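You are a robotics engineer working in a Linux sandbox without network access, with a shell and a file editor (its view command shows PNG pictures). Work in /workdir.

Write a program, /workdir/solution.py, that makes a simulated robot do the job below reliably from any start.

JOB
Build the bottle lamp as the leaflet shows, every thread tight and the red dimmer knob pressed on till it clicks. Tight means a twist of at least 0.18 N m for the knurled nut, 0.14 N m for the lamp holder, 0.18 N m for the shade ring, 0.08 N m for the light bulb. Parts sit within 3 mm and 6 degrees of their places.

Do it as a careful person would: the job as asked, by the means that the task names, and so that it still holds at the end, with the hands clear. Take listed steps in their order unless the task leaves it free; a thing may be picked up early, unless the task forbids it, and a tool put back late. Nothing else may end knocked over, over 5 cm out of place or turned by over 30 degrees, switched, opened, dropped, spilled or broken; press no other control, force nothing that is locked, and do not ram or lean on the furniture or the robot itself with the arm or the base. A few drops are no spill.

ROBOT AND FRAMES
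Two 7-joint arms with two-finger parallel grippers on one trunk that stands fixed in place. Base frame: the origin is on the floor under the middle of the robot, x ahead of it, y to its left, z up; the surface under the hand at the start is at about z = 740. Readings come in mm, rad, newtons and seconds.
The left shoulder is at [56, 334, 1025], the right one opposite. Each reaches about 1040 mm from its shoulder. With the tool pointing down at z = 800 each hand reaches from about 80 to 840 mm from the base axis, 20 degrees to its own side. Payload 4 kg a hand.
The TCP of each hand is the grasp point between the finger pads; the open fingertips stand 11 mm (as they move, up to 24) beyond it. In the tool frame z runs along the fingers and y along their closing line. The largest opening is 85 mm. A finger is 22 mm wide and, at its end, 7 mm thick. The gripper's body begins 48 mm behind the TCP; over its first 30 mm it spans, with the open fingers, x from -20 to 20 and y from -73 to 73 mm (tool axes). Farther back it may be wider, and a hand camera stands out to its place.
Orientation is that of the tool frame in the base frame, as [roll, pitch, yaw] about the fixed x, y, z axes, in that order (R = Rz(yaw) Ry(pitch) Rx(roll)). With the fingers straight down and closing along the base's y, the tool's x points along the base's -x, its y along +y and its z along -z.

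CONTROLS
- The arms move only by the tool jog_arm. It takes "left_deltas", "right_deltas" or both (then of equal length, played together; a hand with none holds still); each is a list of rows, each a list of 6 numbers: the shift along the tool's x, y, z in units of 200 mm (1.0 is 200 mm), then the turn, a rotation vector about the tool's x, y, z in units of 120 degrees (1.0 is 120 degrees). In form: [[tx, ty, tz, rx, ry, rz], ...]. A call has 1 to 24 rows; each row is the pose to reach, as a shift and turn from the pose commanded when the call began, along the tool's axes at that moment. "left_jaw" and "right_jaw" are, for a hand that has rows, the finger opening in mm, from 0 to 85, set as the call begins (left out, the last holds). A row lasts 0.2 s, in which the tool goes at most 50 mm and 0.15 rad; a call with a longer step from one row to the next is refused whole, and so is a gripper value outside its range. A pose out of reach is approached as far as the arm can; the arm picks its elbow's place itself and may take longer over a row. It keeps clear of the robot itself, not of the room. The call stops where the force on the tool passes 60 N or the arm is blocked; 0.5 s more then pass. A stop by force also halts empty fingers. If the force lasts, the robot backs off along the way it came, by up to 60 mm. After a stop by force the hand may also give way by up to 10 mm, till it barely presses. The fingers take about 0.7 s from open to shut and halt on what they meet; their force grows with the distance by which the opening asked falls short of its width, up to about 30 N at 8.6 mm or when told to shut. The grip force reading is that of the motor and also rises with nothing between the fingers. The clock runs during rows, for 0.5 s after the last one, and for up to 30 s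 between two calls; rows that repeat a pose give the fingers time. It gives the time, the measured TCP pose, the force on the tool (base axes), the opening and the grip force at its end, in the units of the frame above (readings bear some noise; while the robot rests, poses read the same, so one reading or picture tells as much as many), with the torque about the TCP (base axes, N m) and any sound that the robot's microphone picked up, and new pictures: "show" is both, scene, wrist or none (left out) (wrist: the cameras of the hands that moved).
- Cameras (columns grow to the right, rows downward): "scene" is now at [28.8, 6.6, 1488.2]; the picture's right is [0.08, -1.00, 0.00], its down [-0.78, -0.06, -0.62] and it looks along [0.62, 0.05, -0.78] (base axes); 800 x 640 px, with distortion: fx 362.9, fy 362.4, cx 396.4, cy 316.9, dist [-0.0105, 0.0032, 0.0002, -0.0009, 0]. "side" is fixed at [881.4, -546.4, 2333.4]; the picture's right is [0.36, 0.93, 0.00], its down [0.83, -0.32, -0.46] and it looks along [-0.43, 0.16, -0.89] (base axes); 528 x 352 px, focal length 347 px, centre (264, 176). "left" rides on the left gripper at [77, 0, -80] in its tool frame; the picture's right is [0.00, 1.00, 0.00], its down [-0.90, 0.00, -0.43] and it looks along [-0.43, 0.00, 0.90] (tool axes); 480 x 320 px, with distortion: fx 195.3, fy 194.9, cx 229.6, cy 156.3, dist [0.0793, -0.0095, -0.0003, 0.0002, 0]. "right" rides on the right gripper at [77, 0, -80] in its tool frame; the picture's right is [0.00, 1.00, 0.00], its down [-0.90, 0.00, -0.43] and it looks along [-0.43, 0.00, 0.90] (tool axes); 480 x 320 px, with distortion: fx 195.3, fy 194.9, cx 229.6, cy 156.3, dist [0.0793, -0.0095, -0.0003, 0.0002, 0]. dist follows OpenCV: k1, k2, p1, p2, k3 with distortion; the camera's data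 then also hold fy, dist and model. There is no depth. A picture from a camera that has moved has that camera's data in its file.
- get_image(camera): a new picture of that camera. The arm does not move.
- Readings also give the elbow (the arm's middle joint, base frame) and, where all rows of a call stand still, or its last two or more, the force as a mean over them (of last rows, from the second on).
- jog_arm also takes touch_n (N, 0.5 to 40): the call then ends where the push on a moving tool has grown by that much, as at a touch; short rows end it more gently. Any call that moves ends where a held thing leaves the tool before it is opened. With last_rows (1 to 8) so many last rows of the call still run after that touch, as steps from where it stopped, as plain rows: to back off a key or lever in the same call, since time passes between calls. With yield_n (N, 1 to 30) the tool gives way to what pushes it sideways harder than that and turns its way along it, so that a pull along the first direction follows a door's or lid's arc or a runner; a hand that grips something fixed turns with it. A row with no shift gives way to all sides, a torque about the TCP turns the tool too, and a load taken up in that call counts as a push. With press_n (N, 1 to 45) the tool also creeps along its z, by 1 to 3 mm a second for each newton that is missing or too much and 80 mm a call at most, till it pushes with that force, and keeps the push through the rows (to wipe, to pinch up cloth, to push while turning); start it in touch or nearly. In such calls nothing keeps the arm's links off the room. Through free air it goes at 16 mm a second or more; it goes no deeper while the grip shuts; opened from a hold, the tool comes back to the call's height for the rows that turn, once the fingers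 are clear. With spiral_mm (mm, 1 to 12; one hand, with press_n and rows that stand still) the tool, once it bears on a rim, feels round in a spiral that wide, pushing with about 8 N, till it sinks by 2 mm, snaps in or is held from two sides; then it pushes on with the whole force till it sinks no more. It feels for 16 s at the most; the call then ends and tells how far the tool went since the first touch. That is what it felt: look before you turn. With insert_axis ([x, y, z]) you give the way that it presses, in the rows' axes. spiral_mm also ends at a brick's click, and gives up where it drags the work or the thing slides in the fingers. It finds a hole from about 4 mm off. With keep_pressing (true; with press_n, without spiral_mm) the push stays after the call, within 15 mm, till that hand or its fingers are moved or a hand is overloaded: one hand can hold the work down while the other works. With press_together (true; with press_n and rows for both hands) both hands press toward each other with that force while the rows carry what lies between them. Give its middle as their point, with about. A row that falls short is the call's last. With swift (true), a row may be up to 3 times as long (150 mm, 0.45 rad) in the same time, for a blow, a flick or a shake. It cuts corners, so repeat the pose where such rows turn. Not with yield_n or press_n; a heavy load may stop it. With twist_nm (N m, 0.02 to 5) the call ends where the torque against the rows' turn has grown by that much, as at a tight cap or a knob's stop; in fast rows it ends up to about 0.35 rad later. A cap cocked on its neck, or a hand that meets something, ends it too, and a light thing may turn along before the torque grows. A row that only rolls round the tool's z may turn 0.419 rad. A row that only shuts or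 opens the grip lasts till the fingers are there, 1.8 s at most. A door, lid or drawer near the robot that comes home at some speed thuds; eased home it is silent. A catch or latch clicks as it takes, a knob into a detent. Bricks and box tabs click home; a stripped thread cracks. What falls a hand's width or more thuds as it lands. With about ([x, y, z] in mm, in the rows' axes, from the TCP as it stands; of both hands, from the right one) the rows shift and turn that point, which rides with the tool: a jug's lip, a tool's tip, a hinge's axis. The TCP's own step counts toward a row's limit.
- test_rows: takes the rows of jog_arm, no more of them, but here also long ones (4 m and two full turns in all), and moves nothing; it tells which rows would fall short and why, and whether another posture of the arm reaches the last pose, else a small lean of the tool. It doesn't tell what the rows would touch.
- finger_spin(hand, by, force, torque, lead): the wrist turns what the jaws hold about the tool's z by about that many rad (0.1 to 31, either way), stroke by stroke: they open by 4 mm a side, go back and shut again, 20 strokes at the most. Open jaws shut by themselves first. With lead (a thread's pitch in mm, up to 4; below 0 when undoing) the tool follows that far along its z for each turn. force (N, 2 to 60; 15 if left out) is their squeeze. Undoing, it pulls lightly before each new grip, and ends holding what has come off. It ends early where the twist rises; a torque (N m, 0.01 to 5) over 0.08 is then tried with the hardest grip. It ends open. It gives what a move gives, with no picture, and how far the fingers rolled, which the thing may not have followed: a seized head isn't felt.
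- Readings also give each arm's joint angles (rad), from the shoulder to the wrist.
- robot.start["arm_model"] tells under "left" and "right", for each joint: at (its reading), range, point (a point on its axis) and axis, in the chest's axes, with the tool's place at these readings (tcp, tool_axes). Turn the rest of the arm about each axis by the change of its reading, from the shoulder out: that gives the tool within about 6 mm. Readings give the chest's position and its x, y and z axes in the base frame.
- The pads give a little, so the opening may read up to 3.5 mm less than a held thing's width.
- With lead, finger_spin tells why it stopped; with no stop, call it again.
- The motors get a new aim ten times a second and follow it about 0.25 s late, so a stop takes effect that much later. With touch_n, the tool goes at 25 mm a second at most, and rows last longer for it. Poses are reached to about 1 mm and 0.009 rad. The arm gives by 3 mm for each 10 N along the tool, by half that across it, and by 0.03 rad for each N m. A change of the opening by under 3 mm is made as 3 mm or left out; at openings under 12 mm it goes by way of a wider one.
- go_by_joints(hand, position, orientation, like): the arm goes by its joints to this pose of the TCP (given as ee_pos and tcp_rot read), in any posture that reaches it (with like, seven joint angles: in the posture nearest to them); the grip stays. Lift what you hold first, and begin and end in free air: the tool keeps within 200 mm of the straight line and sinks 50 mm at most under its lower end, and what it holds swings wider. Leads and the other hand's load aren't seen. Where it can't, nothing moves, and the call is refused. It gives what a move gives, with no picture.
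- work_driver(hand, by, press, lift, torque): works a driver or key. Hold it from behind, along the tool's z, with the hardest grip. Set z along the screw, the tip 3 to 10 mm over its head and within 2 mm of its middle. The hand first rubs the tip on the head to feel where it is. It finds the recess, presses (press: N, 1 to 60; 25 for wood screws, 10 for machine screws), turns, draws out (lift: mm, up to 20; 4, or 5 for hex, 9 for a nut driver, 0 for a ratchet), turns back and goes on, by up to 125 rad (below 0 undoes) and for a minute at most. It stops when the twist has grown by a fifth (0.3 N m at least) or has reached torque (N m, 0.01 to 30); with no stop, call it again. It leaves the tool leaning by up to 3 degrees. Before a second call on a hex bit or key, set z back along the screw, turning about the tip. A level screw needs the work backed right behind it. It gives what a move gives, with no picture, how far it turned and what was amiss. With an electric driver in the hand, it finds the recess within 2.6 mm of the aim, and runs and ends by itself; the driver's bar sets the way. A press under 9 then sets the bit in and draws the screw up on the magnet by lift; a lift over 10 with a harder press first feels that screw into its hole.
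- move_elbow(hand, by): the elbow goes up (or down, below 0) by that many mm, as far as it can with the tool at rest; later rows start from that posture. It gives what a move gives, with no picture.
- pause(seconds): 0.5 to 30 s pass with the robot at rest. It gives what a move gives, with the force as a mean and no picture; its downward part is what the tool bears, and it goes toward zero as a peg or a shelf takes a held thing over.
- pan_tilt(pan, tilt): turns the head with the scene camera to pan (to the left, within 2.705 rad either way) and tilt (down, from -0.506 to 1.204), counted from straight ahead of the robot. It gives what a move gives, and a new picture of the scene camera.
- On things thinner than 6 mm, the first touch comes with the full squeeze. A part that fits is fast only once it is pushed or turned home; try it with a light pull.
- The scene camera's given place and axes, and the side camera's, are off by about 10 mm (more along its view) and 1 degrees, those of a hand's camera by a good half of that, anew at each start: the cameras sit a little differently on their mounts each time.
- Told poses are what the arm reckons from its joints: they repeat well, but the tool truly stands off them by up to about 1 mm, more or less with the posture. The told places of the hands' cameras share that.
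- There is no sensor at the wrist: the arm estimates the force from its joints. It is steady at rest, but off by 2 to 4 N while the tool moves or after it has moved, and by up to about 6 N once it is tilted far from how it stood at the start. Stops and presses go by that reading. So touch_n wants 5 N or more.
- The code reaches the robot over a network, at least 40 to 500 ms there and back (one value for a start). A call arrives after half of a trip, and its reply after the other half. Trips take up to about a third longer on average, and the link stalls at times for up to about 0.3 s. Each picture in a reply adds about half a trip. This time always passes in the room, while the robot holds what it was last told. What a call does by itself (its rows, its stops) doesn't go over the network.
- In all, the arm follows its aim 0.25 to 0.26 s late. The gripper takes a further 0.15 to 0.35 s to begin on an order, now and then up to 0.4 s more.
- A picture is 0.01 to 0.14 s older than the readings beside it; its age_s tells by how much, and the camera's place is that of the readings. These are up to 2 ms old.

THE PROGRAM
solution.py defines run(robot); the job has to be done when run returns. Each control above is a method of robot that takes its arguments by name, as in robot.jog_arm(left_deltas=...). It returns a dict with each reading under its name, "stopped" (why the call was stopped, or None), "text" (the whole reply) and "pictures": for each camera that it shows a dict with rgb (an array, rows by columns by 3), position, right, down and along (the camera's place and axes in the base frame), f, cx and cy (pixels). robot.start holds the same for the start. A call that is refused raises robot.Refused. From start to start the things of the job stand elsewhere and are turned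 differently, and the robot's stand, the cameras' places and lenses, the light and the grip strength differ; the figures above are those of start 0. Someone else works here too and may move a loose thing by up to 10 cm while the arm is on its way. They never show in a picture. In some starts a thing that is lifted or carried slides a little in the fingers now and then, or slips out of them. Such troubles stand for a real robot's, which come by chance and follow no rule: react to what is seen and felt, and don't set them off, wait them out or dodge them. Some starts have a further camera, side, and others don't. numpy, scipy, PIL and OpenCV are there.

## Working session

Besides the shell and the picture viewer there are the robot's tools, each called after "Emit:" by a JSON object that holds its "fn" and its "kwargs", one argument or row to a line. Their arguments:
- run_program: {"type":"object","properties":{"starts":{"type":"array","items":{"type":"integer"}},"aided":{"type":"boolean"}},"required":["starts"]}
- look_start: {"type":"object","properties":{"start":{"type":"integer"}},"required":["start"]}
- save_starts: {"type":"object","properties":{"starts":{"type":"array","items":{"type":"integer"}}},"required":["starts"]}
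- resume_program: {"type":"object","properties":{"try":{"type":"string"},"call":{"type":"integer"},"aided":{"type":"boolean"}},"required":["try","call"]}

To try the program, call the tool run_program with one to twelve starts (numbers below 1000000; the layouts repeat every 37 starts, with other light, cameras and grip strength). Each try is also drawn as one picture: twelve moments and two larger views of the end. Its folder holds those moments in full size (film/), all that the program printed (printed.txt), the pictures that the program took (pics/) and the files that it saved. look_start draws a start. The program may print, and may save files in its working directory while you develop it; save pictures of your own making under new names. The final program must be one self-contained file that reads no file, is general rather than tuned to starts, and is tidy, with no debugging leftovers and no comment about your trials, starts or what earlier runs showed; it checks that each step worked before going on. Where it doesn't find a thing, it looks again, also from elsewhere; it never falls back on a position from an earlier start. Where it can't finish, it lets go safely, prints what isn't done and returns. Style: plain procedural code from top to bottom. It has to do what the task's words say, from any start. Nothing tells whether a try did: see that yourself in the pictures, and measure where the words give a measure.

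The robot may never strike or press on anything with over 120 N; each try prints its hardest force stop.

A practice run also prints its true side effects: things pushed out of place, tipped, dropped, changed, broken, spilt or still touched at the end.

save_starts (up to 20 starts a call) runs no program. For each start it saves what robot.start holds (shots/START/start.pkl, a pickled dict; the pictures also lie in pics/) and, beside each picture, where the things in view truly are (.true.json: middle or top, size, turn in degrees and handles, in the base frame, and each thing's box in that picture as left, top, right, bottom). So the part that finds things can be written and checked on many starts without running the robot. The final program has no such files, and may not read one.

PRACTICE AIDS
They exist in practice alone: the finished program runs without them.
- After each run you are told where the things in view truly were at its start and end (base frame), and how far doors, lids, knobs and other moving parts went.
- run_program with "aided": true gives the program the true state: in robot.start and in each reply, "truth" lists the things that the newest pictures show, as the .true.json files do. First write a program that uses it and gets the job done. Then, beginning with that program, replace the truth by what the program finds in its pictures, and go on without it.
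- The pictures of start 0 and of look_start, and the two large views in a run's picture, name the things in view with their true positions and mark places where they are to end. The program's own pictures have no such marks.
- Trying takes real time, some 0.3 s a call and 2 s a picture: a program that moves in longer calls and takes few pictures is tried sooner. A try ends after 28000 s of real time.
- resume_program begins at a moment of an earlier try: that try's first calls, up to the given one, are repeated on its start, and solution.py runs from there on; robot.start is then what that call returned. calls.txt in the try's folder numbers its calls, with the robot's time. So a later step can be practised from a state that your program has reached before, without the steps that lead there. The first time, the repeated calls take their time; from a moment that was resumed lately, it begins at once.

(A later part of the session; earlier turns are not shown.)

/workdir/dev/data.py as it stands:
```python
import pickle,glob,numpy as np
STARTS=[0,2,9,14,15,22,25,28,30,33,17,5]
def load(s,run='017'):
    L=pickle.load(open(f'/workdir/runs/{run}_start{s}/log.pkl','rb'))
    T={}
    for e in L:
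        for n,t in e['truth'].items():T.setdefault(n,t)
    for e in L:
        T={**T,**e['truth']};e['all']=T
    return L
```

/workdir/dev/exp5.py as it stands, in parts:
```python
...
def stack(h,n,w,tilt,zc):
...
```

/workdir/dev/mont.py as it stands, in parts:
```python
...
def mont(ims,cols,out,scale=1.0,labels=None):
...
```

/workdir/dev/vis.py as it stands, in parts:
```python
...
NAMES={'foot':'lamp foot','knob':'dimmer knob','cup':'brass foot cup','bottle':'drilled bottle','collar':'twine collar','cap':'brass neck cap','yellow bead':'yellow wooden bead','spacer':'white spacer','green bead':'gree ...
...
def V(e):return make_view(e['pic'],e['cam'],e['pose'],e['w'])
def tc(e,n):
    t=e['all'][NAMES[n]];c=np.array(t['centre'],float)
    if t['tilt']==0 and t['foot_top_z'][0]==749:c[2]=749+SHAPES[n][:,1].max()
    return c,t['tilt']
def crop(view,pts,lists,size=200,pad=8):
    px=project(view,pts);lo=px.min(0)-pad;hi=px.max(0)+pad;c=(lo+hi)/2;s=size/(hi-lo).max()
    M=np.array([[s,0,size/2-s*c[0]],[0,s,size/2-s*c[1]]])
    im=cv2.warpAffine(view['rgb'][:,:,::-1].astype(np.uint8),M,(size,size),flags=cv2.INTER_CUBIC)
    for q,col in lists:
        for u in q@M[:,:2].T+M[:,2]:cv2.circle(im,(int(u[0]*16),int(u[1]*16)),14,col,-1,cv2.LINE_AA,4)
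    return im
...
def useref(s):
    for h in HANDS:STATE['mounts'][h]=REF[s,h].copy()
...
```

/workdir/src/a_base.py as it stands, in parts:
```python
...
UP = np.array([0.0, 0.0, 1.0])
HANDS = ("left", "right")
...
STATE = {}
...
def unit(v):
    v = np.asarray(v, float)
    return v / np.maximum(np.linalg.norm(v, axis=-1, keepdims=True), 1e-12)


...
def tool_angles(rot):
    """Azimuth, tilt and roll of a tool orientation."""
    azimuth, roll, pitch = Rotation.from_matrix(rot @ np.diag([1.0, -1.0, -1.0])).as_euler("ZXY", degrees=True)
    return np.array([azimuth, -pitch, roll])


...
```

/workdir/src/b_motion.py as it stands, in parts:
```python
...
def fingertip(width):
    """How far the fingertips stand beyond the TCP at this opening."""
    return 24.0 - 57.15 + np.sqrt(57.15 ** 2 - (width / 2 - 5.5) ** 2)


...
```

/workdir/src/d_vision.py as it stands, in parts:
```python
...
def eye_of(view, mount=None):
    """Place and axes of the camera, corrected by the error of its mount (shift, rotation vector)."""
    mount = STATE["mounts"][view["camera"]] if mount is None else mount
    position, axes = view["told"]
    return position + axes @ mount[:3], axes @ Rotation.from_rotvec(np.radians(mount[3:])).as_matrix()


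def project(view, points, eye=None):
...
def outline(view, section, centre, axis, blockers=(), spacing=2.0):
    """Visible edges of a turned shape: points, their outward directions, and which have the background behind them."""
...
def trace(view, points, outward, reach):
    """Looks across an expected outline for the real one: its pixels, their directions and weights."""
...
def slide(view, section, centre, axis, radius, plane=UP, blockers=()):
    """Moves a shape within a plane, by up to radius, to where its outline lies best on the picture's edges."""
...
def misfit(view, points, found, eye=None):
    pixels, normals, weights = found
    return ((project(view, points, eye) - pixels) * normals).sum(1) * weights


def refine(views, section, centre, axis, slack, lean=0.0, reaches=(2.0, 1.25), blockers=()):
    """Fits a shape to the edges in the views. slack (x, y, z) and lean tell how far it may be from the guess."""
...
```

View /workdir/start0/pics/000_scene.png

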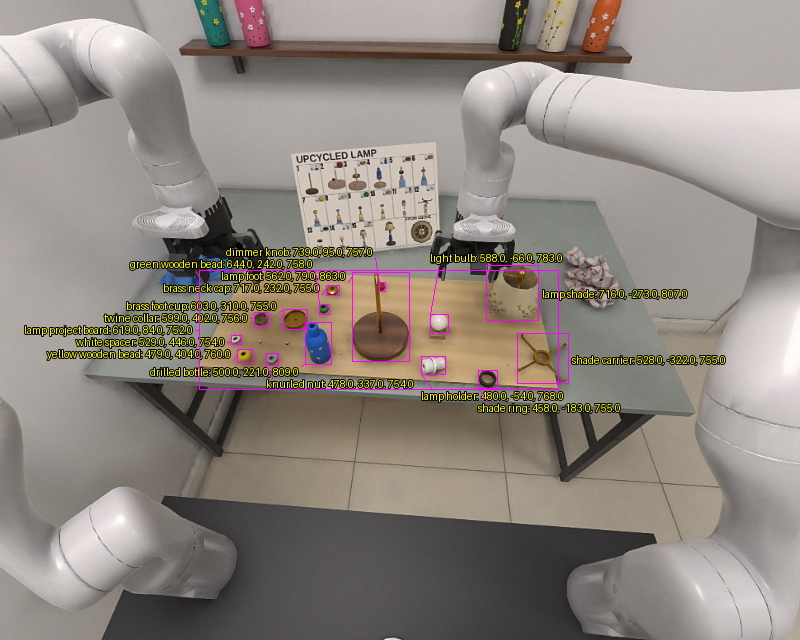

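View /workdir/tmp/a.png

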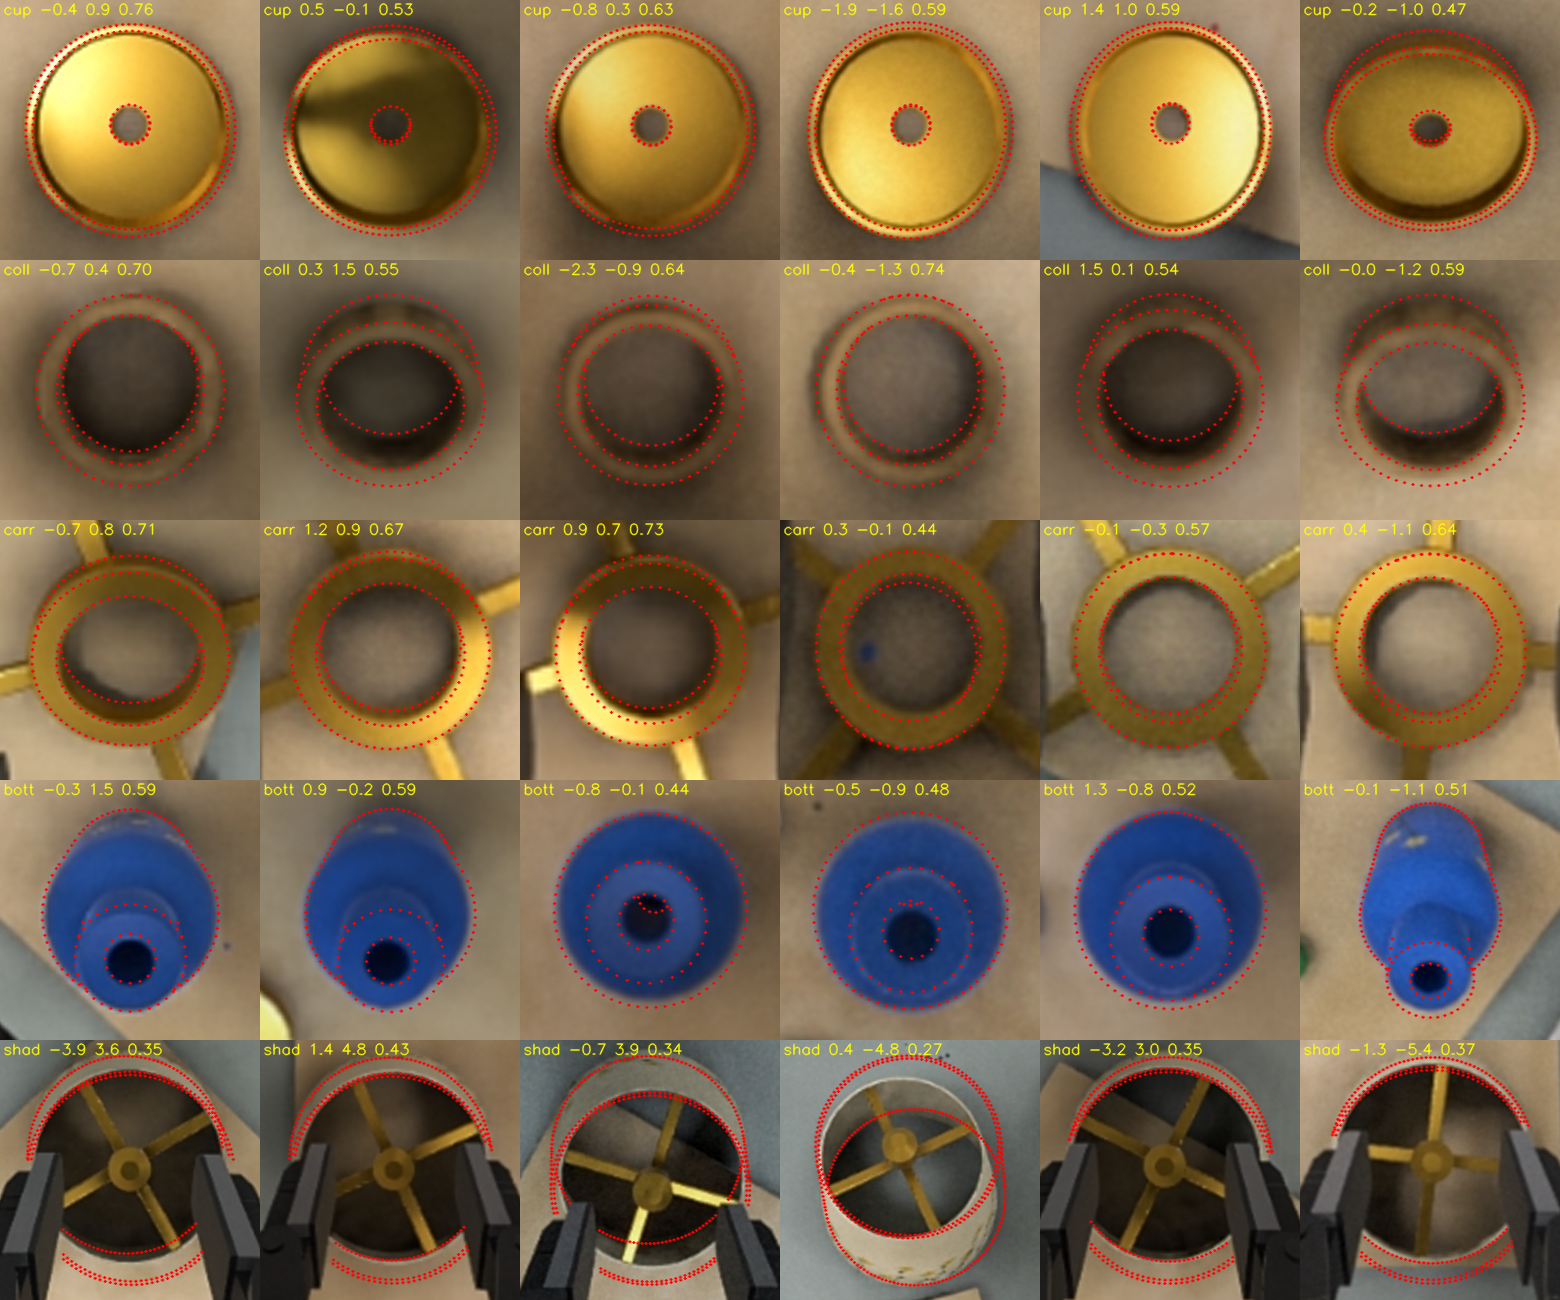

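```bash
cd /workdir && cat > tmp/f.py <<'E'
exec(open('/workdir/dev/vis.py').read())
ims=[];lab=[]
for s in (0,9):
    L=load(s)
    for e in L:
        if e['cam'] in HANDS:print(s,e['tag'],e['cam'],e['w'],e['pic'].get('age_s'))
L=load(9)
for k in (2,3,10,12,15,17):
    e=L[k];ims.append(e['pic']['rgb'][:,:,::-1].copy());lab.append('%s %.1f'%(e['tag'],e['w']))
mont(ims,2,'tmp/a.png',1.7,lab)
print({k:v for k,v in L[2]['pic'].items() if k!='rgb'})
E
python3 tmp/f.py
```

```text
0 survey left 0.0 0.022
0 survey left 0.0 0.045
0 survey left 0.0 0.016
0 survey left 0.0 0.024
0 survey right 0.0 0.021
0 survey right 0.0 0.021
0 survey right 0.0 0.035
0 survey right 0.0 0.043
0 lamp foot left 40.0 0.031
0 lamp foot left 40.0 0.041
0 brass foot cup left 80.0 0.042
0 drilled bottle left 72.0 0.034
0 twine collar left 57.0 0.044
0 brass neck cap left 54.1 0.03
0 yellow wooden bead left 54.1 0.029
0 white spacer left 41.9 0.035
0 green wooden bead left 46.7 0.021
0 shade carrier right 40.0 0.039
0 lamp shade right 40.0 0.046
0 knurled nut left 46.7 0.047
0 lamp holder right 62.1 0.018
0 shade ring right 62.1 0.044
0 light bulb right 62.1 0.022
0 dimmer knob left 40.6 0.026
9 survey left 0.0 0.017
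9 survey left 0.0 0.031
9 survey left 0.0 0.038
9 survey left 0.0 0.033
9 survey right 0.0 0.035
9 survey right 0.0 0.039
9 survey right 0.0 0.019
9 survey right 0.0 0.036
9 lamp foot left 39.9 0.014
9 lamp foot left 39.9 0.02
9 brass foot cup left 80.0 0.022
9 drilled bottle left 72.0 0.039
9 twine collar left 56.7 0.016
9 brass neck cap left 54.0 0.027
9 yellow wooden bead left 54.0 0.02
9 white spacer left 42.0 0.034
9 green wooden bead left 46.8 0.03
9 shade carrier right 39.9 0.039
9 lamp shade right 39.9 0.041
9 knurled nut left 46.8 0.044
9 lamp holder right 61.9 0.02
9 shade ring left 60.1 0.041
9 light bulb left 62.8 0.025
9 dimmer knob right 40.7 0.033
{'position': array([ 440.1,  150.4, 1128.6]), 'right': array([-0.86, -0.5 ,  0.  ]), 'down': array([-0.48,  0.82,  0.3 ]), 'along': array([-0.15,  0.26, -0.95]), 'f': 195.3, 'cx': 229.6, 'cy': 156.3, 'fy': 194.9, 'dist': array([ 0.08, -0.01, -0.  ,  0.  ,  0.  ]), 'model': 'radial', 'age_s': 0.031}
```

View /workdir/tmp/a.png

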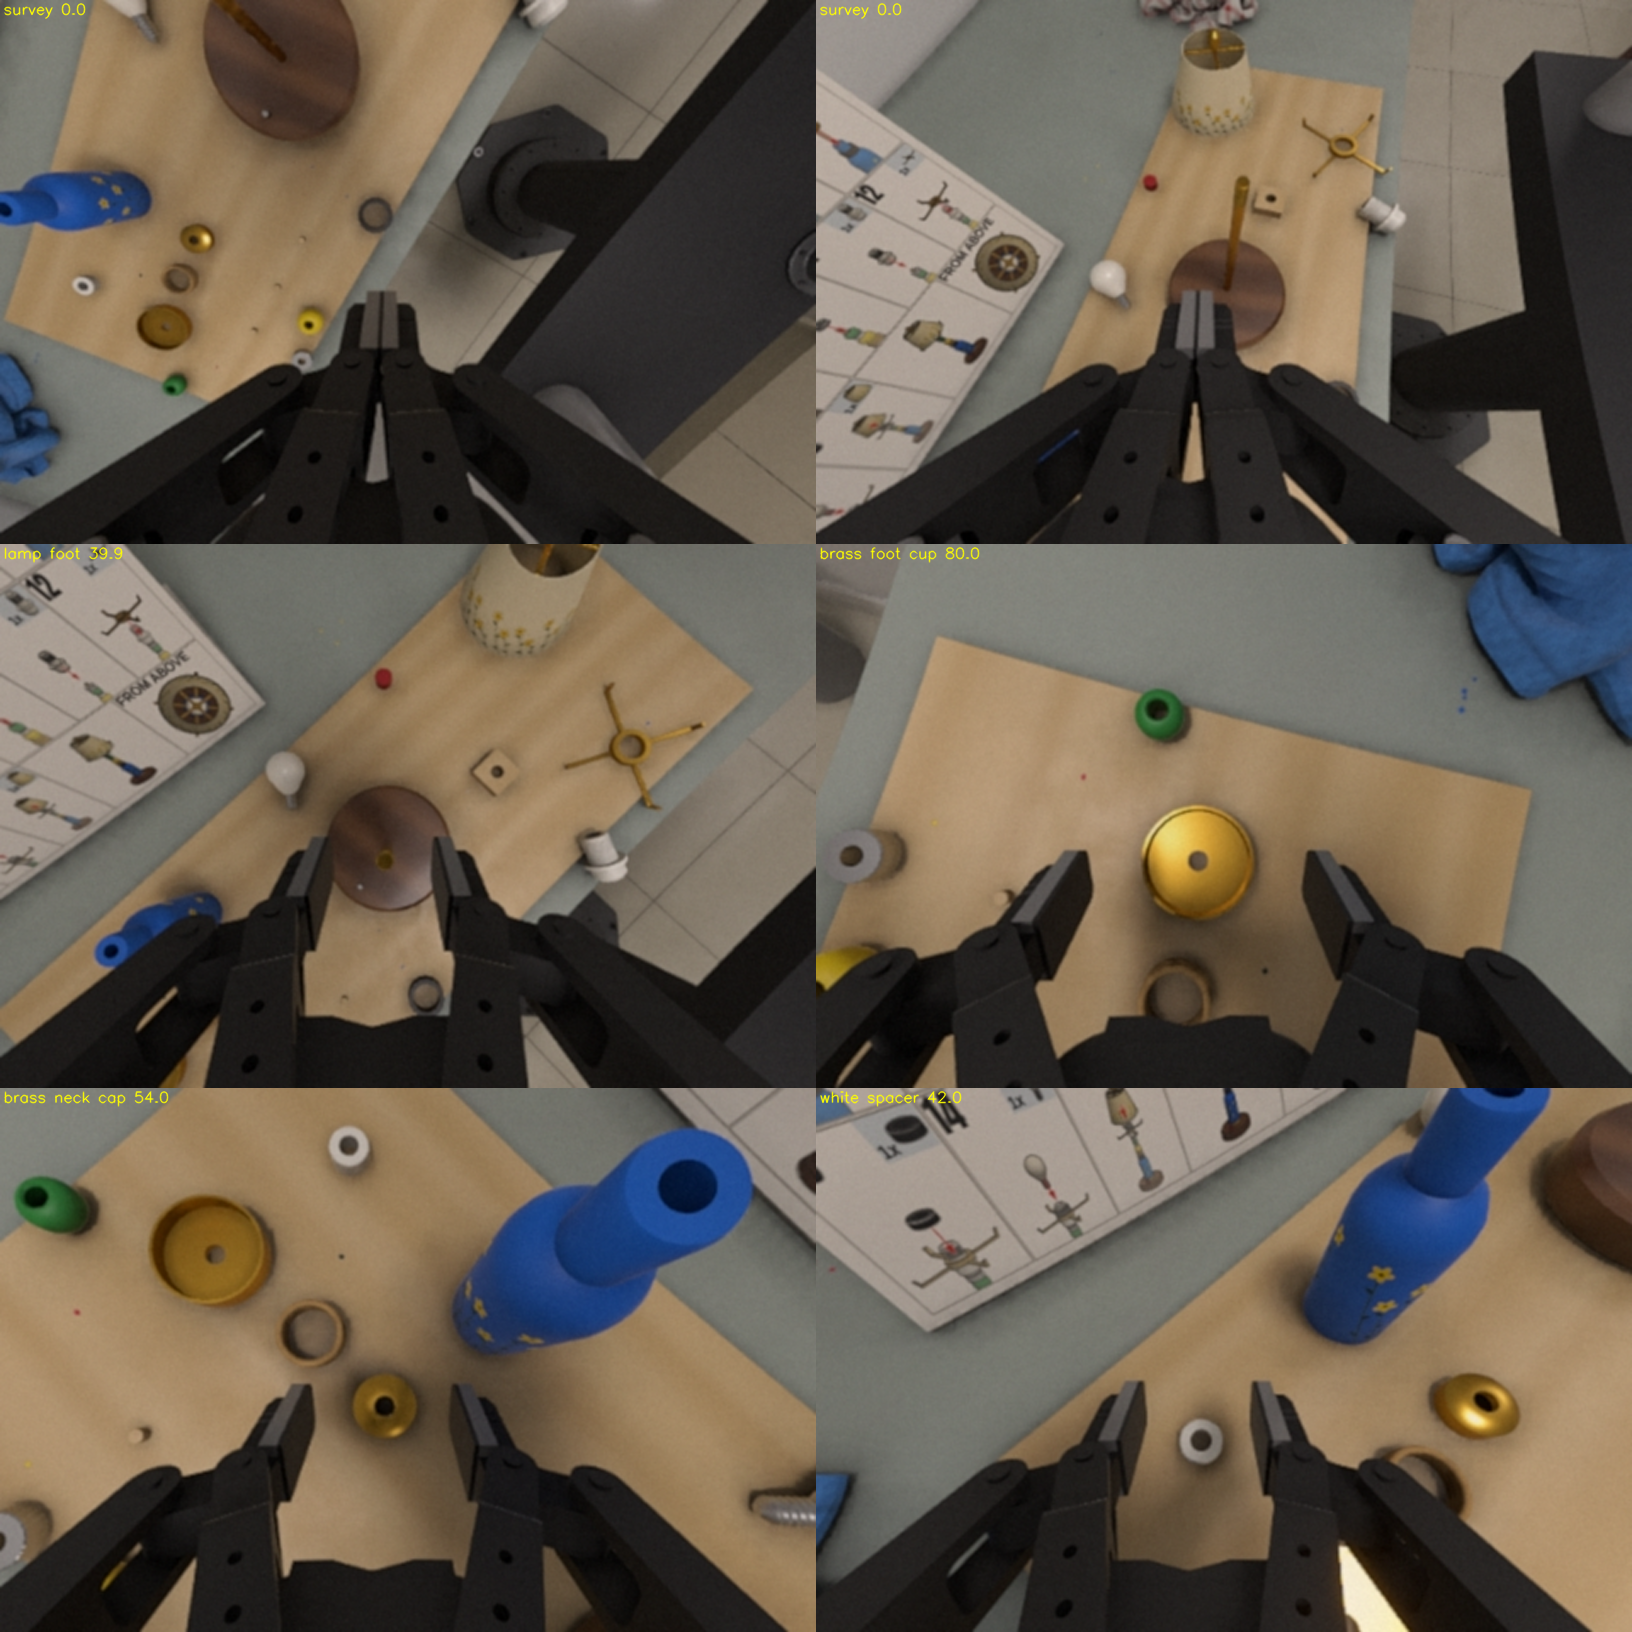

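```bash
cd /workdir && cat > tmp/f.py <<'E'
exec(open('/workdir/dev/vis.py').read())
ims=[];lab=[]
def pad(w):
    tip=fingertip(w);h=w/2;P=[]
    for s in(-1,1):
        P+=[(x,s*h,tip) for x in np.linspace(-11,11,12)]+[(x,s*h,z) for z in np.linspace(tip-37.5,tip,16) for x in(-11,11)]+[(11,s*y,tip) for y in np.linspace(h,h+7,5)]+[(11,s*(h+7),z) for z in np.linspace(tip-37.5,tip,16)]
    return np.array(P)
for s in (9,0,25):
  L=load(s);useref(s)
  for k in (3,12,17):
    e=L[k];v=V(e);P=e['pose'][0]+pad(e['w'])@e['pose'][1].T
    ims.append(crop(v,P,[(project(v,P),(0,0,255))],520,25));lab.append('%s %.1f'%(e['tag'],e['w']))
    print(s,e['cam'],REF[s,e['cam']])
mont(ims,3,'tmp/a.png',1,lab)
E
python3 tmp/f.py
```

```text
9 left [ 4.32  7.81 -8.92  0.2  -0.02  0.07]
9 left [ 4.32  7.81 -8.92  0.2  -0.02  0.07]
9 left [ 4.32  7.81 -8.92  0.2  -0.02  0.07]
0 left [-0.31  2.34 -1.63  0.19  0.32  0.1 ]
0 left [-0.31  2.34 -1.63  0.19  0.32  0.1 ]
0 left [-0.31  2.34 -1.63  0.19  0.32  0.1 ]
25 left [  2.76  -6.89 -11.06   0.19   0.1    0.31]
25 left [  2.76  -6.89 -11.06   0.19   0.1    0.31]
25 left [  2.76  -6.89 -11.06   0.19   0.1    0.31]
```

View /workdir/tmp/a.png

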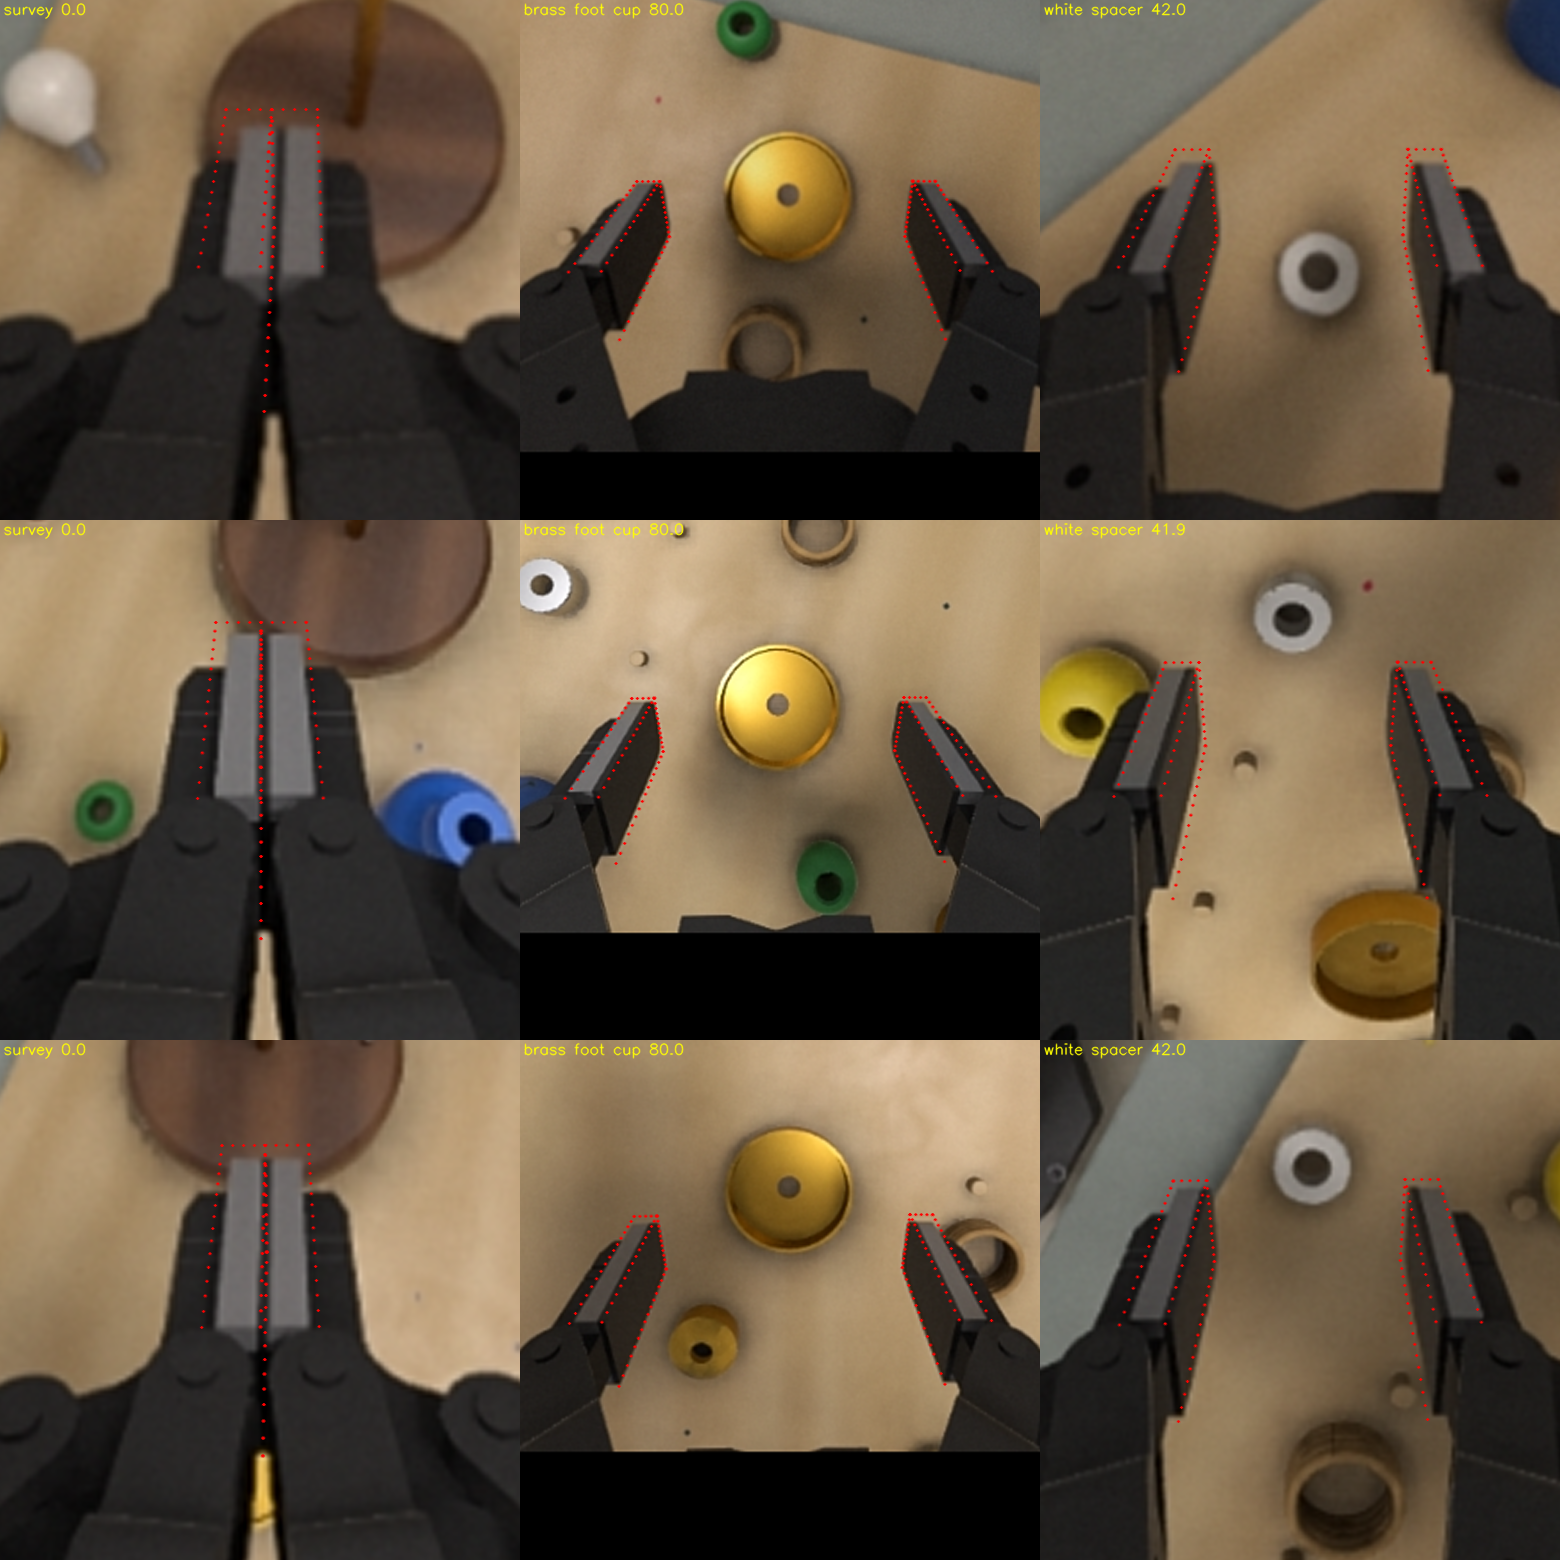

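```bash
cd /workdir && cat > tmp/cal1.py <<'E'
exec(open('/workdir/dev/vis.py').read())
# global pad parameters: tip offset, tip curve, half offset, pad half width, pad length
def pad_edges(w,g):
    tip=g[0]-57.15+np.sqrt(57.15**2-(w/2-g[1])**2);h=w/2+g[2];P=[];O=[];K=[]
    for s in(-1,1):
        if w>25:
            for x in np.linspace(-8,8,7):P.append((x,s*h,tip));O.append((0,-s,1));K.append(0)
            for z in np.linspace(tip-33,tip-4,12):P.append((-g[3],s*h,z));O.append((-1,-s,0));K.append(1)
        for y in np.linspace(2,5,3):P.append((g[3],s*(h+y),tip));O.append((0,0,1));K.append(2)
    return np.array(P,float),unit(np.array(O,float)),np.array(K)
def pad_world(v,g):
    P,O,K=pad_edges(v['width'],g);p,R=v['tool'];P=p+P@R.T;O=O@R.T
    # direction across the edge
    T=np.array([[1,0,0],[0,0,1],[0,1,0]],float)[K]@R.T
    n=unit(np.cross(T,eye_of(v)[0]-P));n*=np.sign((n*O).sum(1))[:,None]
    return P,n,K
if __name__=='__main__':
  g=np.array([22.5,5.5,0.3,11.]);D={}
  for s in STARTS:
    L=load(s);useref(s)
    for h in HANDS:
        views=[V(e) for e in L if e['cam']==h];obs=[]
        for e,v in zip([e for e in L if e['cam']==h],views):
            for n in SHAPES:
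                if NAMES[n] in e['truth'] and tc(e,n)[1]==0 and n in('knob','cup','cap','yellow bead','spacer','green bead','nut','ring'):
                    c=tc(e,n)[0]
                    if len(outline(v,SHAPES[n],c,UP)[0])<15:continue
                    c2=slide(v,SHAPES[n],c,UP,5);c2,_,sup=refine([v],SHAPES[n],c2,UP,(2,2,0))
                    gg=c*[1,1,0]+[0,0,749+SHAPES[n][:,1].max()*1.6]
                    if sup>0.5:obs.append((v,gg,project(v,gg+c2-c),np.linalg.norm(eye_of(v)[0]-gg)/195,n,e['tag']))
        for v in views:v['rgb']=v['rgb'].astype(np.uint8)
        D[s,h]=(views,obs)
  pickle.dump(D,open('/workdir/tmp/cal1.pkl','wb'))
E
time python3 tmp/cal1.py
cat > tmp/cal2.py <<'E'
src=open('/workdir/tmp/cal1.py').read().split("if __name__")[0];exec(src)
D=pickle.load(open('/workdir/tmp/cal1.pkl','rb'))
g=np.array([22.5,5.5,0.3,11.]);M={k:REF[k].copy() for k in D}
for it,reach in enumerate((3,2,1.5,1.5)):
    TRC={}
    for k,(views,obs) in D.items():
        STATE['mounts'][k[1]]=M[k];TRC[k]=[]
        for v in views:
            v2=dict(v,rgb=v['rgb'].astype(np.float32));P,n,K=pad_world(v,g);TRC[k].append((v,trace(v2,P,n,reach),K))
    def fres(k,m,g):return np.concatenate([misfit(v,v['tool'][0]+pad_edges(v['width'],g)[0]@v['tool'][1].T,f,eye_of(v,m)) for v,f,K in TRC[k]])
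    def pres(k,m):return np.concatenate([(project(v,p,eye_of(v,m))-q)*kk/(0.6+0.2*kk) for v,p,q,kk,*_ in D[k][1]])
    def allres(k,m,g):return np.concatenate([fres(k,m,g)/0.4,pres(k,m),m/[6,6,12,.7,.7,.7]])
    # Gauss-Newton with shared parameters
    for inner in range(3):
        keys=list(D);H=np.zeros((6*len(keys)+4,)*2);b=np.zeros(len(H))
        for i,k in enumerate(keys):
            x=np.r_[M[k],g];r=allres(k,M[k],g);J=np.stack([(allres(k,(x+d)[:6],(x+d)[6:])-r)/1e-3 for d in np.eye(10)*1e-3],1)
            w=1/(1+(r/1.5)**2);idx=np.r_[6*i:6*i+6,len(H)-4:len(H)];H[np.ix_(idx,idx)]+=J.T@(J*w[:,None]);b[idx]+=J.T@(r*w)
        d=-np.linalg.solve(H,b);g=g+d[-4:]
        for i,k in enumerate(keys):M[k]=M[k]+d[6*i:6*i+6]
    print(it,g)
for k in D:
    f=fres(k,M[k],g);p=pres(k,M[k]);print(k,M[k],'pad med %.2f'%np.median(np.abs(f)),'parts med %.2f rms %.2f'%(np.median(np.abs(p)),np.sqrt(np.mean(p**2))),M[k]-REF[k])
print(np.mean(list(M.values()),0),np.std(list(M.values()),0))
rows=np.array([(v['width'],K[j],r[j]) for k in D for v,f,K in TRC[k] for r in [misfit(v,v['tool'][0]+pad_edges(v['width'],g)[0]@v['tool'][1].T,f,eye_of(v,M[k]))] for j in range(len(K))])
for lo,hi in((-1,5),(35,45),(45,58),(58,75),(75,90)):
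    print(lo,hi,[(kk,round(float(np.median(rows[(rows[:,0]>lo)&(rows[:,0]<=hi)&(rows[:,1]==kk),2])),2)) for kk in range(3) if lo>0 or kk==2])
pickle.dump(M,open('/workdir/tmp/refcal2.pkl','wb'))
E
time python3 tmp/cal2.py
```

```text
0 [23.25  6.13  0.25 10.04]
1 [23.51  6.05  0.22  9.8 ]
2 [23.57  5.96  0.2   9.74]
3 [23.61  5.92  0.19  9.72]
(0, 'left') [ 0.05  1.09 -2.52 -0.05  0.29  0.09] pad med 0.72 parts med 1.01 rms 1.83 [ 0.36 -1.25 -0.89 -0.24 -0.03 -0.01]
(0, 'right') [-2.5  -4.57  6.46 -0.21 -0.68 -0.3 ] pad med 0.29 parts med 0.87 rms 1.34 [ 0.98 -1.83 -1.62 -0.29 -0.19  0.08]
(2, 'left') [ 0.15 -3.01 -5.77  0.32  0.76  0.61] pad med 0.77 parts med 0.96 rms 1.44 [-0.26 -1.58 -0.47 -0.25  0.07 -0.09]
(2, 'right') [-0.92  5.36 14.57 -0.64  0.68 -0.32] pad med 0.38 parts med 0.80 rms 1.73 [ 0.99 -1.44 -1.92 -0.12  0.06 -0.05]
(9, 'left') [ 4.21  7.13 -8.87  0.13  0.02  0.07] pad med 0.43 parts med 1.14 rms 1.85 [-0.11 -0.68  0.05 -0.08  0.04  0.  ]
(9, 'right') [ -2.98  -2.57 -15.58  -0.18  -0.25   0.08] pad med 0.28 parts med 0.53 rms 0.78 [ 1.29 -1.33 -2.22 -0.19 -0.08  0.05]
(14, 'left') [ 0.23 -1.97 -0.3  -0.5   0.65 -0.11] pad med 0.43 parts med 1.39 rms 2.24 [ 0.18 -2.2  -0.51 -0.33 -0.02  0.24]
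(14, 'right') [-4.22  1.52 -1.39 -0.57  0.03  0.29] pad med 0.28 parts med 0.72 rms 1.30 [-0.71 -1.32 -3.36 -0.28  0.13  0.21]
(15, 'left') [ 0.32 -8.16 -1.47 -0.28 -0.17 -0.1 ] pad med 0.42 parts med 1.24 rms 2.01 [ 0.36 -0.54 -0.5  -0.09 -0.04  0.05]
(15, 'right') [-3.8  -0.64 -2.75  0.32  0.62 -0.14] pad med 0.17 parts med 0.51 rms 1.12 [ 1.07 -0.47 -0.67 -0.12 -0.18  0.12]
(22, 'left') [-0.88 -6.14 -7.97 -0.19  0.03 -0.23] pad med 0.88 parts med 0.58 rms 1.23 [-0.08 -0.31 -0.82 -0.03 -0.01  0.13]
(22, 'right') [-0.7  -2.36 -5.07  0.02  0.06  0.59] pad med 0.26 parts med 0.50 rms 0.94 [-0.42 -1.5  -2.5  -0.14  0.2  -0.1 ]
(25, 'left') [  2.95  -8.   -12.44   0.03   0.03   0.31] pad med 0.52 parts med 0.61 rms 1.05 [ 0.19 -1.11 -1.38 -0.15 -0.07 -0.  ]
(25, 'right') [ 2.64  0.47 -4.5   0.01 -0.45  0.04] pad med 0.45 parts med 0.54 rms 0.97 [ 0.03 -2.18 -3.01 -0.4  -0.16  0.25]
(28, 'left') [ 4.74 -0.56  9.08 -0.16  0.82  0.89] pad med 0.64 parts med 0.90 rms 1.71 [ 0.79 -0.2  -1.92  0.   -0.17 -0.  ]
(28, 'right') [-0.55  6.07 -2.81  0.18 -0.26  0.59] pad med 0.33 parts med 0.55 rms 1.00 [ 0.2  -1.58 -1.22 -0.18  0.03 -0.06]
(30, 'left') [ 7.51  1.31 -9.74  0.33 -0.28  0.08] pad med 0.68 parts med 0.62 rms 1.29 [-0.06 -1.16 -0.62 -0.13  0.01  0.01]
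(30, 'right') [ 2.49 -2.09  6.54  0.35 -0.06 -0.3 ] pad med 0.30 parts med 0.71 rms 1.19 [-0.61 -1.34 -1.99 -0.11  0.17 -0.12]
(33, 'left') [  1.8    4.17 -16.21  -0.34  -0.06  -0.48] pad med 0.45 parts med 1.05 rms 1.48 [-1.44 -0.86 -1.42 -0.1   0.22 -0.05]
(33, 'right') [-0.58  1.25 10.    1.09  0.57 -0.6 ] pad med 0.24 parts med 1.81 rms 2.29 [-1.4   0.93  2.95  0.3   0.23 -0.09]
(17, 'left') [-1.39  2.55  5.08  0.03 -0.32 -0.28] pad med 0.43 parts med 0.79 rms 1.30 [-0.17 -0.54 -1.27 -0.06  0.07  0.01]
(17, 'right') [  0.02  -0.97 -14.51   0.09   0.58  -0.01] pad med 0.38 parts med 0.62 rms 1.46 [-1.03  0.07 -3.51  0.08  0.36 -0.31]
(5, 'left') [-0.08  0.07  3.8   0.21 -0.34  0.01] pad med 0.63 parts med 1.03 rms 1.62 [ 0.19 -1.08  0.27 -0.22 -0.06 -0.01]
(5, 'right') [ 6.19  4.61 -5.6  -1.34  0.09 -0.41] pad med 0.27 parts med 0.68 rms 1.35 [-0.21 -1.2  -1.63 -0.18  0.1  -0.01]
[ 0.61 -0.23 -2.58 -0.06  0.1   0.02] [2.91 4.02 8.18 0.45 0.42 0.37]
-1 5 [(2, 0.0)]
35 45 [(0, 0.0), (1, -0.04), (2, -0.07)]
45 58 [(0, 0.0), (1, 0.04), (2, 0.03)]
58 75 [(0, -0.0), (1, 0.0), (2, 0.01)]
75 90 [(0, -0.03), (1, 0.0), (2, 0.0)]
real	0m16.813s
user	0m16.383s
sys	0m0.496s

real	0m7.831s
user	0m7.887s
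sys	0m0.084s
```

```bash
cd /workdir && cat > tmp/cal3.py <<'E'
src=open('/workdir/tmp/cal1.py').read().split("if __name__")[0];exec(src)
D=pickle.load(open('/workdir/tmp/cal1.pkl','rb'));M=pickle.load(open('/workdir/tmp/refcal2.pkl','rb'))
g=np.array([23.6,5.9,0.2,9.7])
for k in((0,'left'),(14,'left')):
    STATE['mounts'][k[1]]=M[k]
    for v in D[k][0]:
        v2=dict(v,rgb=v['rgb'].astype(np.float32));P,n,K=pad_world(v,g);r=misfit(v,P,trace(v2,P,n,2))
        S=np.sign(pad_edges(v['width'],g)[0][:,1])
        p,R=v['tool'];c,A=v['told']
        o=[(project(v,pp)-q)*kk for vv,pp,q,kk,*_ in D[k][1] if vv is v]
        print('%5.1f'%v['width'],np.array([np.median(r[(K==kk)&(S==s)]) if (K==kk).any() else 0 for s in(-1,1) for kk in range(3)]),R.T@(c-p),np.degrees(Rotation.from_matrix(R.T@A).as_rotvec()),tool_angles(R).round(0),len(o),np.median(o,0) if o else '',np.std(o,0) if o else '')
print(repr(v['told']),v['dist'].tolist())
E
python3 tmp/cal3.py
```

```text
  0.0 [0.  0.  0.5 0.  0.  0.5] [ 76.25  -0.42 -79.35] [-20.03 -20.07  88.32] [-0. 25.  0.] 8 [ 1.19 -0.77] [0.38 0.42]
  0.0 [ 0.    0.   -0.23  0.    0.   -0.18] [ 76.86   0.58 -79.36] [-20.16 -20.04  88.29] [-60.   8.   0.] 6 [-1.77 -2.06] [1.04 1.03]
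  0.0 [ 0.   0.  -0.4  0.   0.  -0.1] [ 76.7    0.63 -79.71] [-20.03 -19.96  88.35] [-75.  50.   0.] 3 [-2.66 -1.28] [0.44 1.3 ]
  0.0 [0.   0.   0.72 0.   0.   0.65] [ 76.28  -0.3  -79.9 ] [-19.96 -20.06  88.37] [40. 25. -0.] 8 [0.52 1.07] [0.53 0.71]
 40.0 [ 0.11 -0.02  0.65 -1.07 -1.26  0.13] [ 76.21  -0.28 -79.51] [-19.97 -20.11  88.38] [30. 30. -0.] 7 [-0.14  1.39] [0.65 0.39]
 40.0 [-2.06 -1.91 -0.53  0.94  1.02 -0.52] [ 76.88   0.57 -79.39] [-20.08 -19.9   88.35] [-120.   25.    0.] 0  
 80.0 [ 0.04  0.89 -0.79 -1.99 -1.72 -0.44] [ 77.05  -0.82 -79.72] [-19.97 -19.9   88.4 ] [105.  30.   0.] 5 [0.09 2.16] [0.34 0.51]
 72.0 [-0.61 -0.08  0.35 -1.72 -1.72 -0.82] [ 76.69  -0.49 -79.53] [-19.99 -20.14  88.31] [45. 15.  0.] 7 [0.51 0.99] [0.52 0.35]
 57.0 [ 0.23 -0.01  0.68 -1.2  -1.61  1.02] [ 76.19  -0.33 -80.25] [-19.85 -20.02  88.41] [60. 30.  0.] 3 [-0.04 -0.8 ] [1.86 1.76]
 54.1 [ 0.12  0.19 -0.21 -1.52 -1.79  0.51] [ 76.5   -0.41 -79.55] [-19.94 -20.08  88.43] [60. 30. -0.] 2 [0.22 1.03] [0.27 0.56]
 54.1 [-2.09 -2.13  0.    0.51  0.43  0.22] [ 76.53   0.54 -79.31] [-20.15 -20.07  88.33] [-75.  50.  -0.] 4 [-2.64 -0.94] [1.69 0.53]
 41.9 [ 0.59  1.08 -0.99 -1.68 -1.46 -0.87] [ 77.03  -0.79 -79.5 ] [-19.88 -19.92  88.39] [105.  -0.   0.] 3 [0.12 1.65] [1.21 0.32]
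 46.7 [-1.94 -2.02 -0.02  1.44  1.58  0.29] [ 76.8    0.78 -79.61] [-20.1  -20.    88.31] [-105.   50.    0.] 4 [-3.45 -0.39] [1.1  2.13]
 46.7 [-1.58 -1.13 -0.68  0.29  0.56 -0.31] [ 76.77   0.4  -78.79] [-20.09 -20.07  88.36] [-61.  -0.   0.] 4 [-0.88 -0.51] [0.4  0.26]
 40.6 [ 0.04 -0.17  1.25 -0.34 -0.79  1.53] [ 75.84  -0.04 -79.7 ] [-19.99 -20.04  88.45] [30. 30.  0.] 3 [ 1.88 -0.05] [0.9  0.32]
  0.0 [0.   0.   2.16 0.   0.   2.18] [ 75.98   0.09 -79.66] [-20.17 -19.85  88.48] [ 0. 25.  0.] 7 [-0.57 -0.78] [0.75 2.19]
  0.0 [ 0.    0.   -0.51  0.    0.   -0.4 ] [ 77.34   0.91 -79.19] [-19.97 -20.05  88.5 ] [-60.   8.   0.] 6 [-0.64  1.67] [1.01 0.73]
  0.0 [0.   0.   0.16 0.   0.   0.24] [ 76.62   0.84 -79.02] [-20.04 -19.89  88.45] [-75.  50.   0.] 3 [-1.14  4.05] [0.59 2.02]
  0.0 [ 0.    0.   -0.59  0.    0.    2.34] [ 75.81   0.36 -79.85] [-20.   -20.    88.39] [40. 25. -0.] 6 [ 0.47 -0.5 ] [0.53 0.52]
 40.0 [ 0.15 -0.48  2.11 -0.09 -0.56  1.15] [ 76.07   0.3  -79.88] [-20.2  -19.92  88.49] [15. 30.  0.] 7 [-0.35  0.08] [1.14 1.15]
 40.0 [ 0.83  1.26 -1.42 -1.01 -0.6  -1.09] [ 78.42   0.14 -79.48] [-19.98 -20.    88.51] [-120.   25.   -0.] 1 [1.26 2.7 ] [0. 0.]
 80.0 [ 2.09 -0.04 -0.03 -0.52  0.02 -0.09] [ 75.61  -0.17 -80.26] [-20.06 -20.03  88.41] [60. 50. -0.] 4 [ 1.22 -1.85] [0.26 0.35]
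 72.0 [ 0.53 -0.96 -0.2  -0.28 -1.25  2.27] [ 75.6    0.1  -79.61] [-19.96 -19.94  88.23] [15. 30. -0.] 6 [-0.62 -1.6 ] [0.89 0.74]
 56.8 [ 0.21  0.01  0.2   0.15  0.23 -0.08] [ 77.21   0.36 -79.4 ] [-19.99 -19.92  88.39] [-75.  30.   0.] 5 [-2.04  2.32] [0.85 0.41]
 54.0 [-0.12  0.42 -1.68 -0.86 -0.02 -2.2 ] [ 77.53   0.21 -78.15] [-19.93 -19.91  88.33] [-105.   30.   -0.] 5 [-0.68  1.84] [0.66 0.8 ]
 54.0 [-0.67 -0.86  0.78  0.82  0.45  1.  ] [ 76.97   1.   -79.69] [-20.06 -20.01  88.56] [-45.   0.  -0.] 4 [-1.79  1.46] [0.51 0.27]
 42.0 [-0.12 -0.47  0.19  0.33  0.76 -1.4 ] [ 77.86   0.93 -79.2 ] [-19.93 -20.01  88.41] [-105.   -0.   -0.] 4 [-0.38  2.49] [1.39 0.99]
 46.8 [-0.2  -0.12 -0.64  0.35  0.47 -0.59] [ 77.26   0.42 -78.93] [-20.1  -19.91  88.39] [-90.  30.   0.] 6 [-0.49  3.21] [0.54 1.85]
 46.8 [ 1.48  0.71 -0.06 -1.06 -2.15  2.55] [ 75.6   -0.27 -79.75] [-20.01 -20.03  88.39] [75. 30.  0.] 5 [ 2.41 -2.31] [1.13 1.11]
 40.8 [ 0.2  -0.01  0.38 -0.02 -0.23  0.66] [ 76.47   0.27 -79.23] [-20.03 -19.91  88.45] [-90.  45.  -0.] 2 [-0.32  2.73] [0.37 1.73]
(array([714.5,  85.1, 933.1]), array([[-1.  , -0.  , -0.  ],
       [-0.  ,  0.94, -0.33],
       [ 0.  , -0.33, -0.94]])) [0.0793, -0.0095, -0.0003, 0.0002, 0.0]
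```

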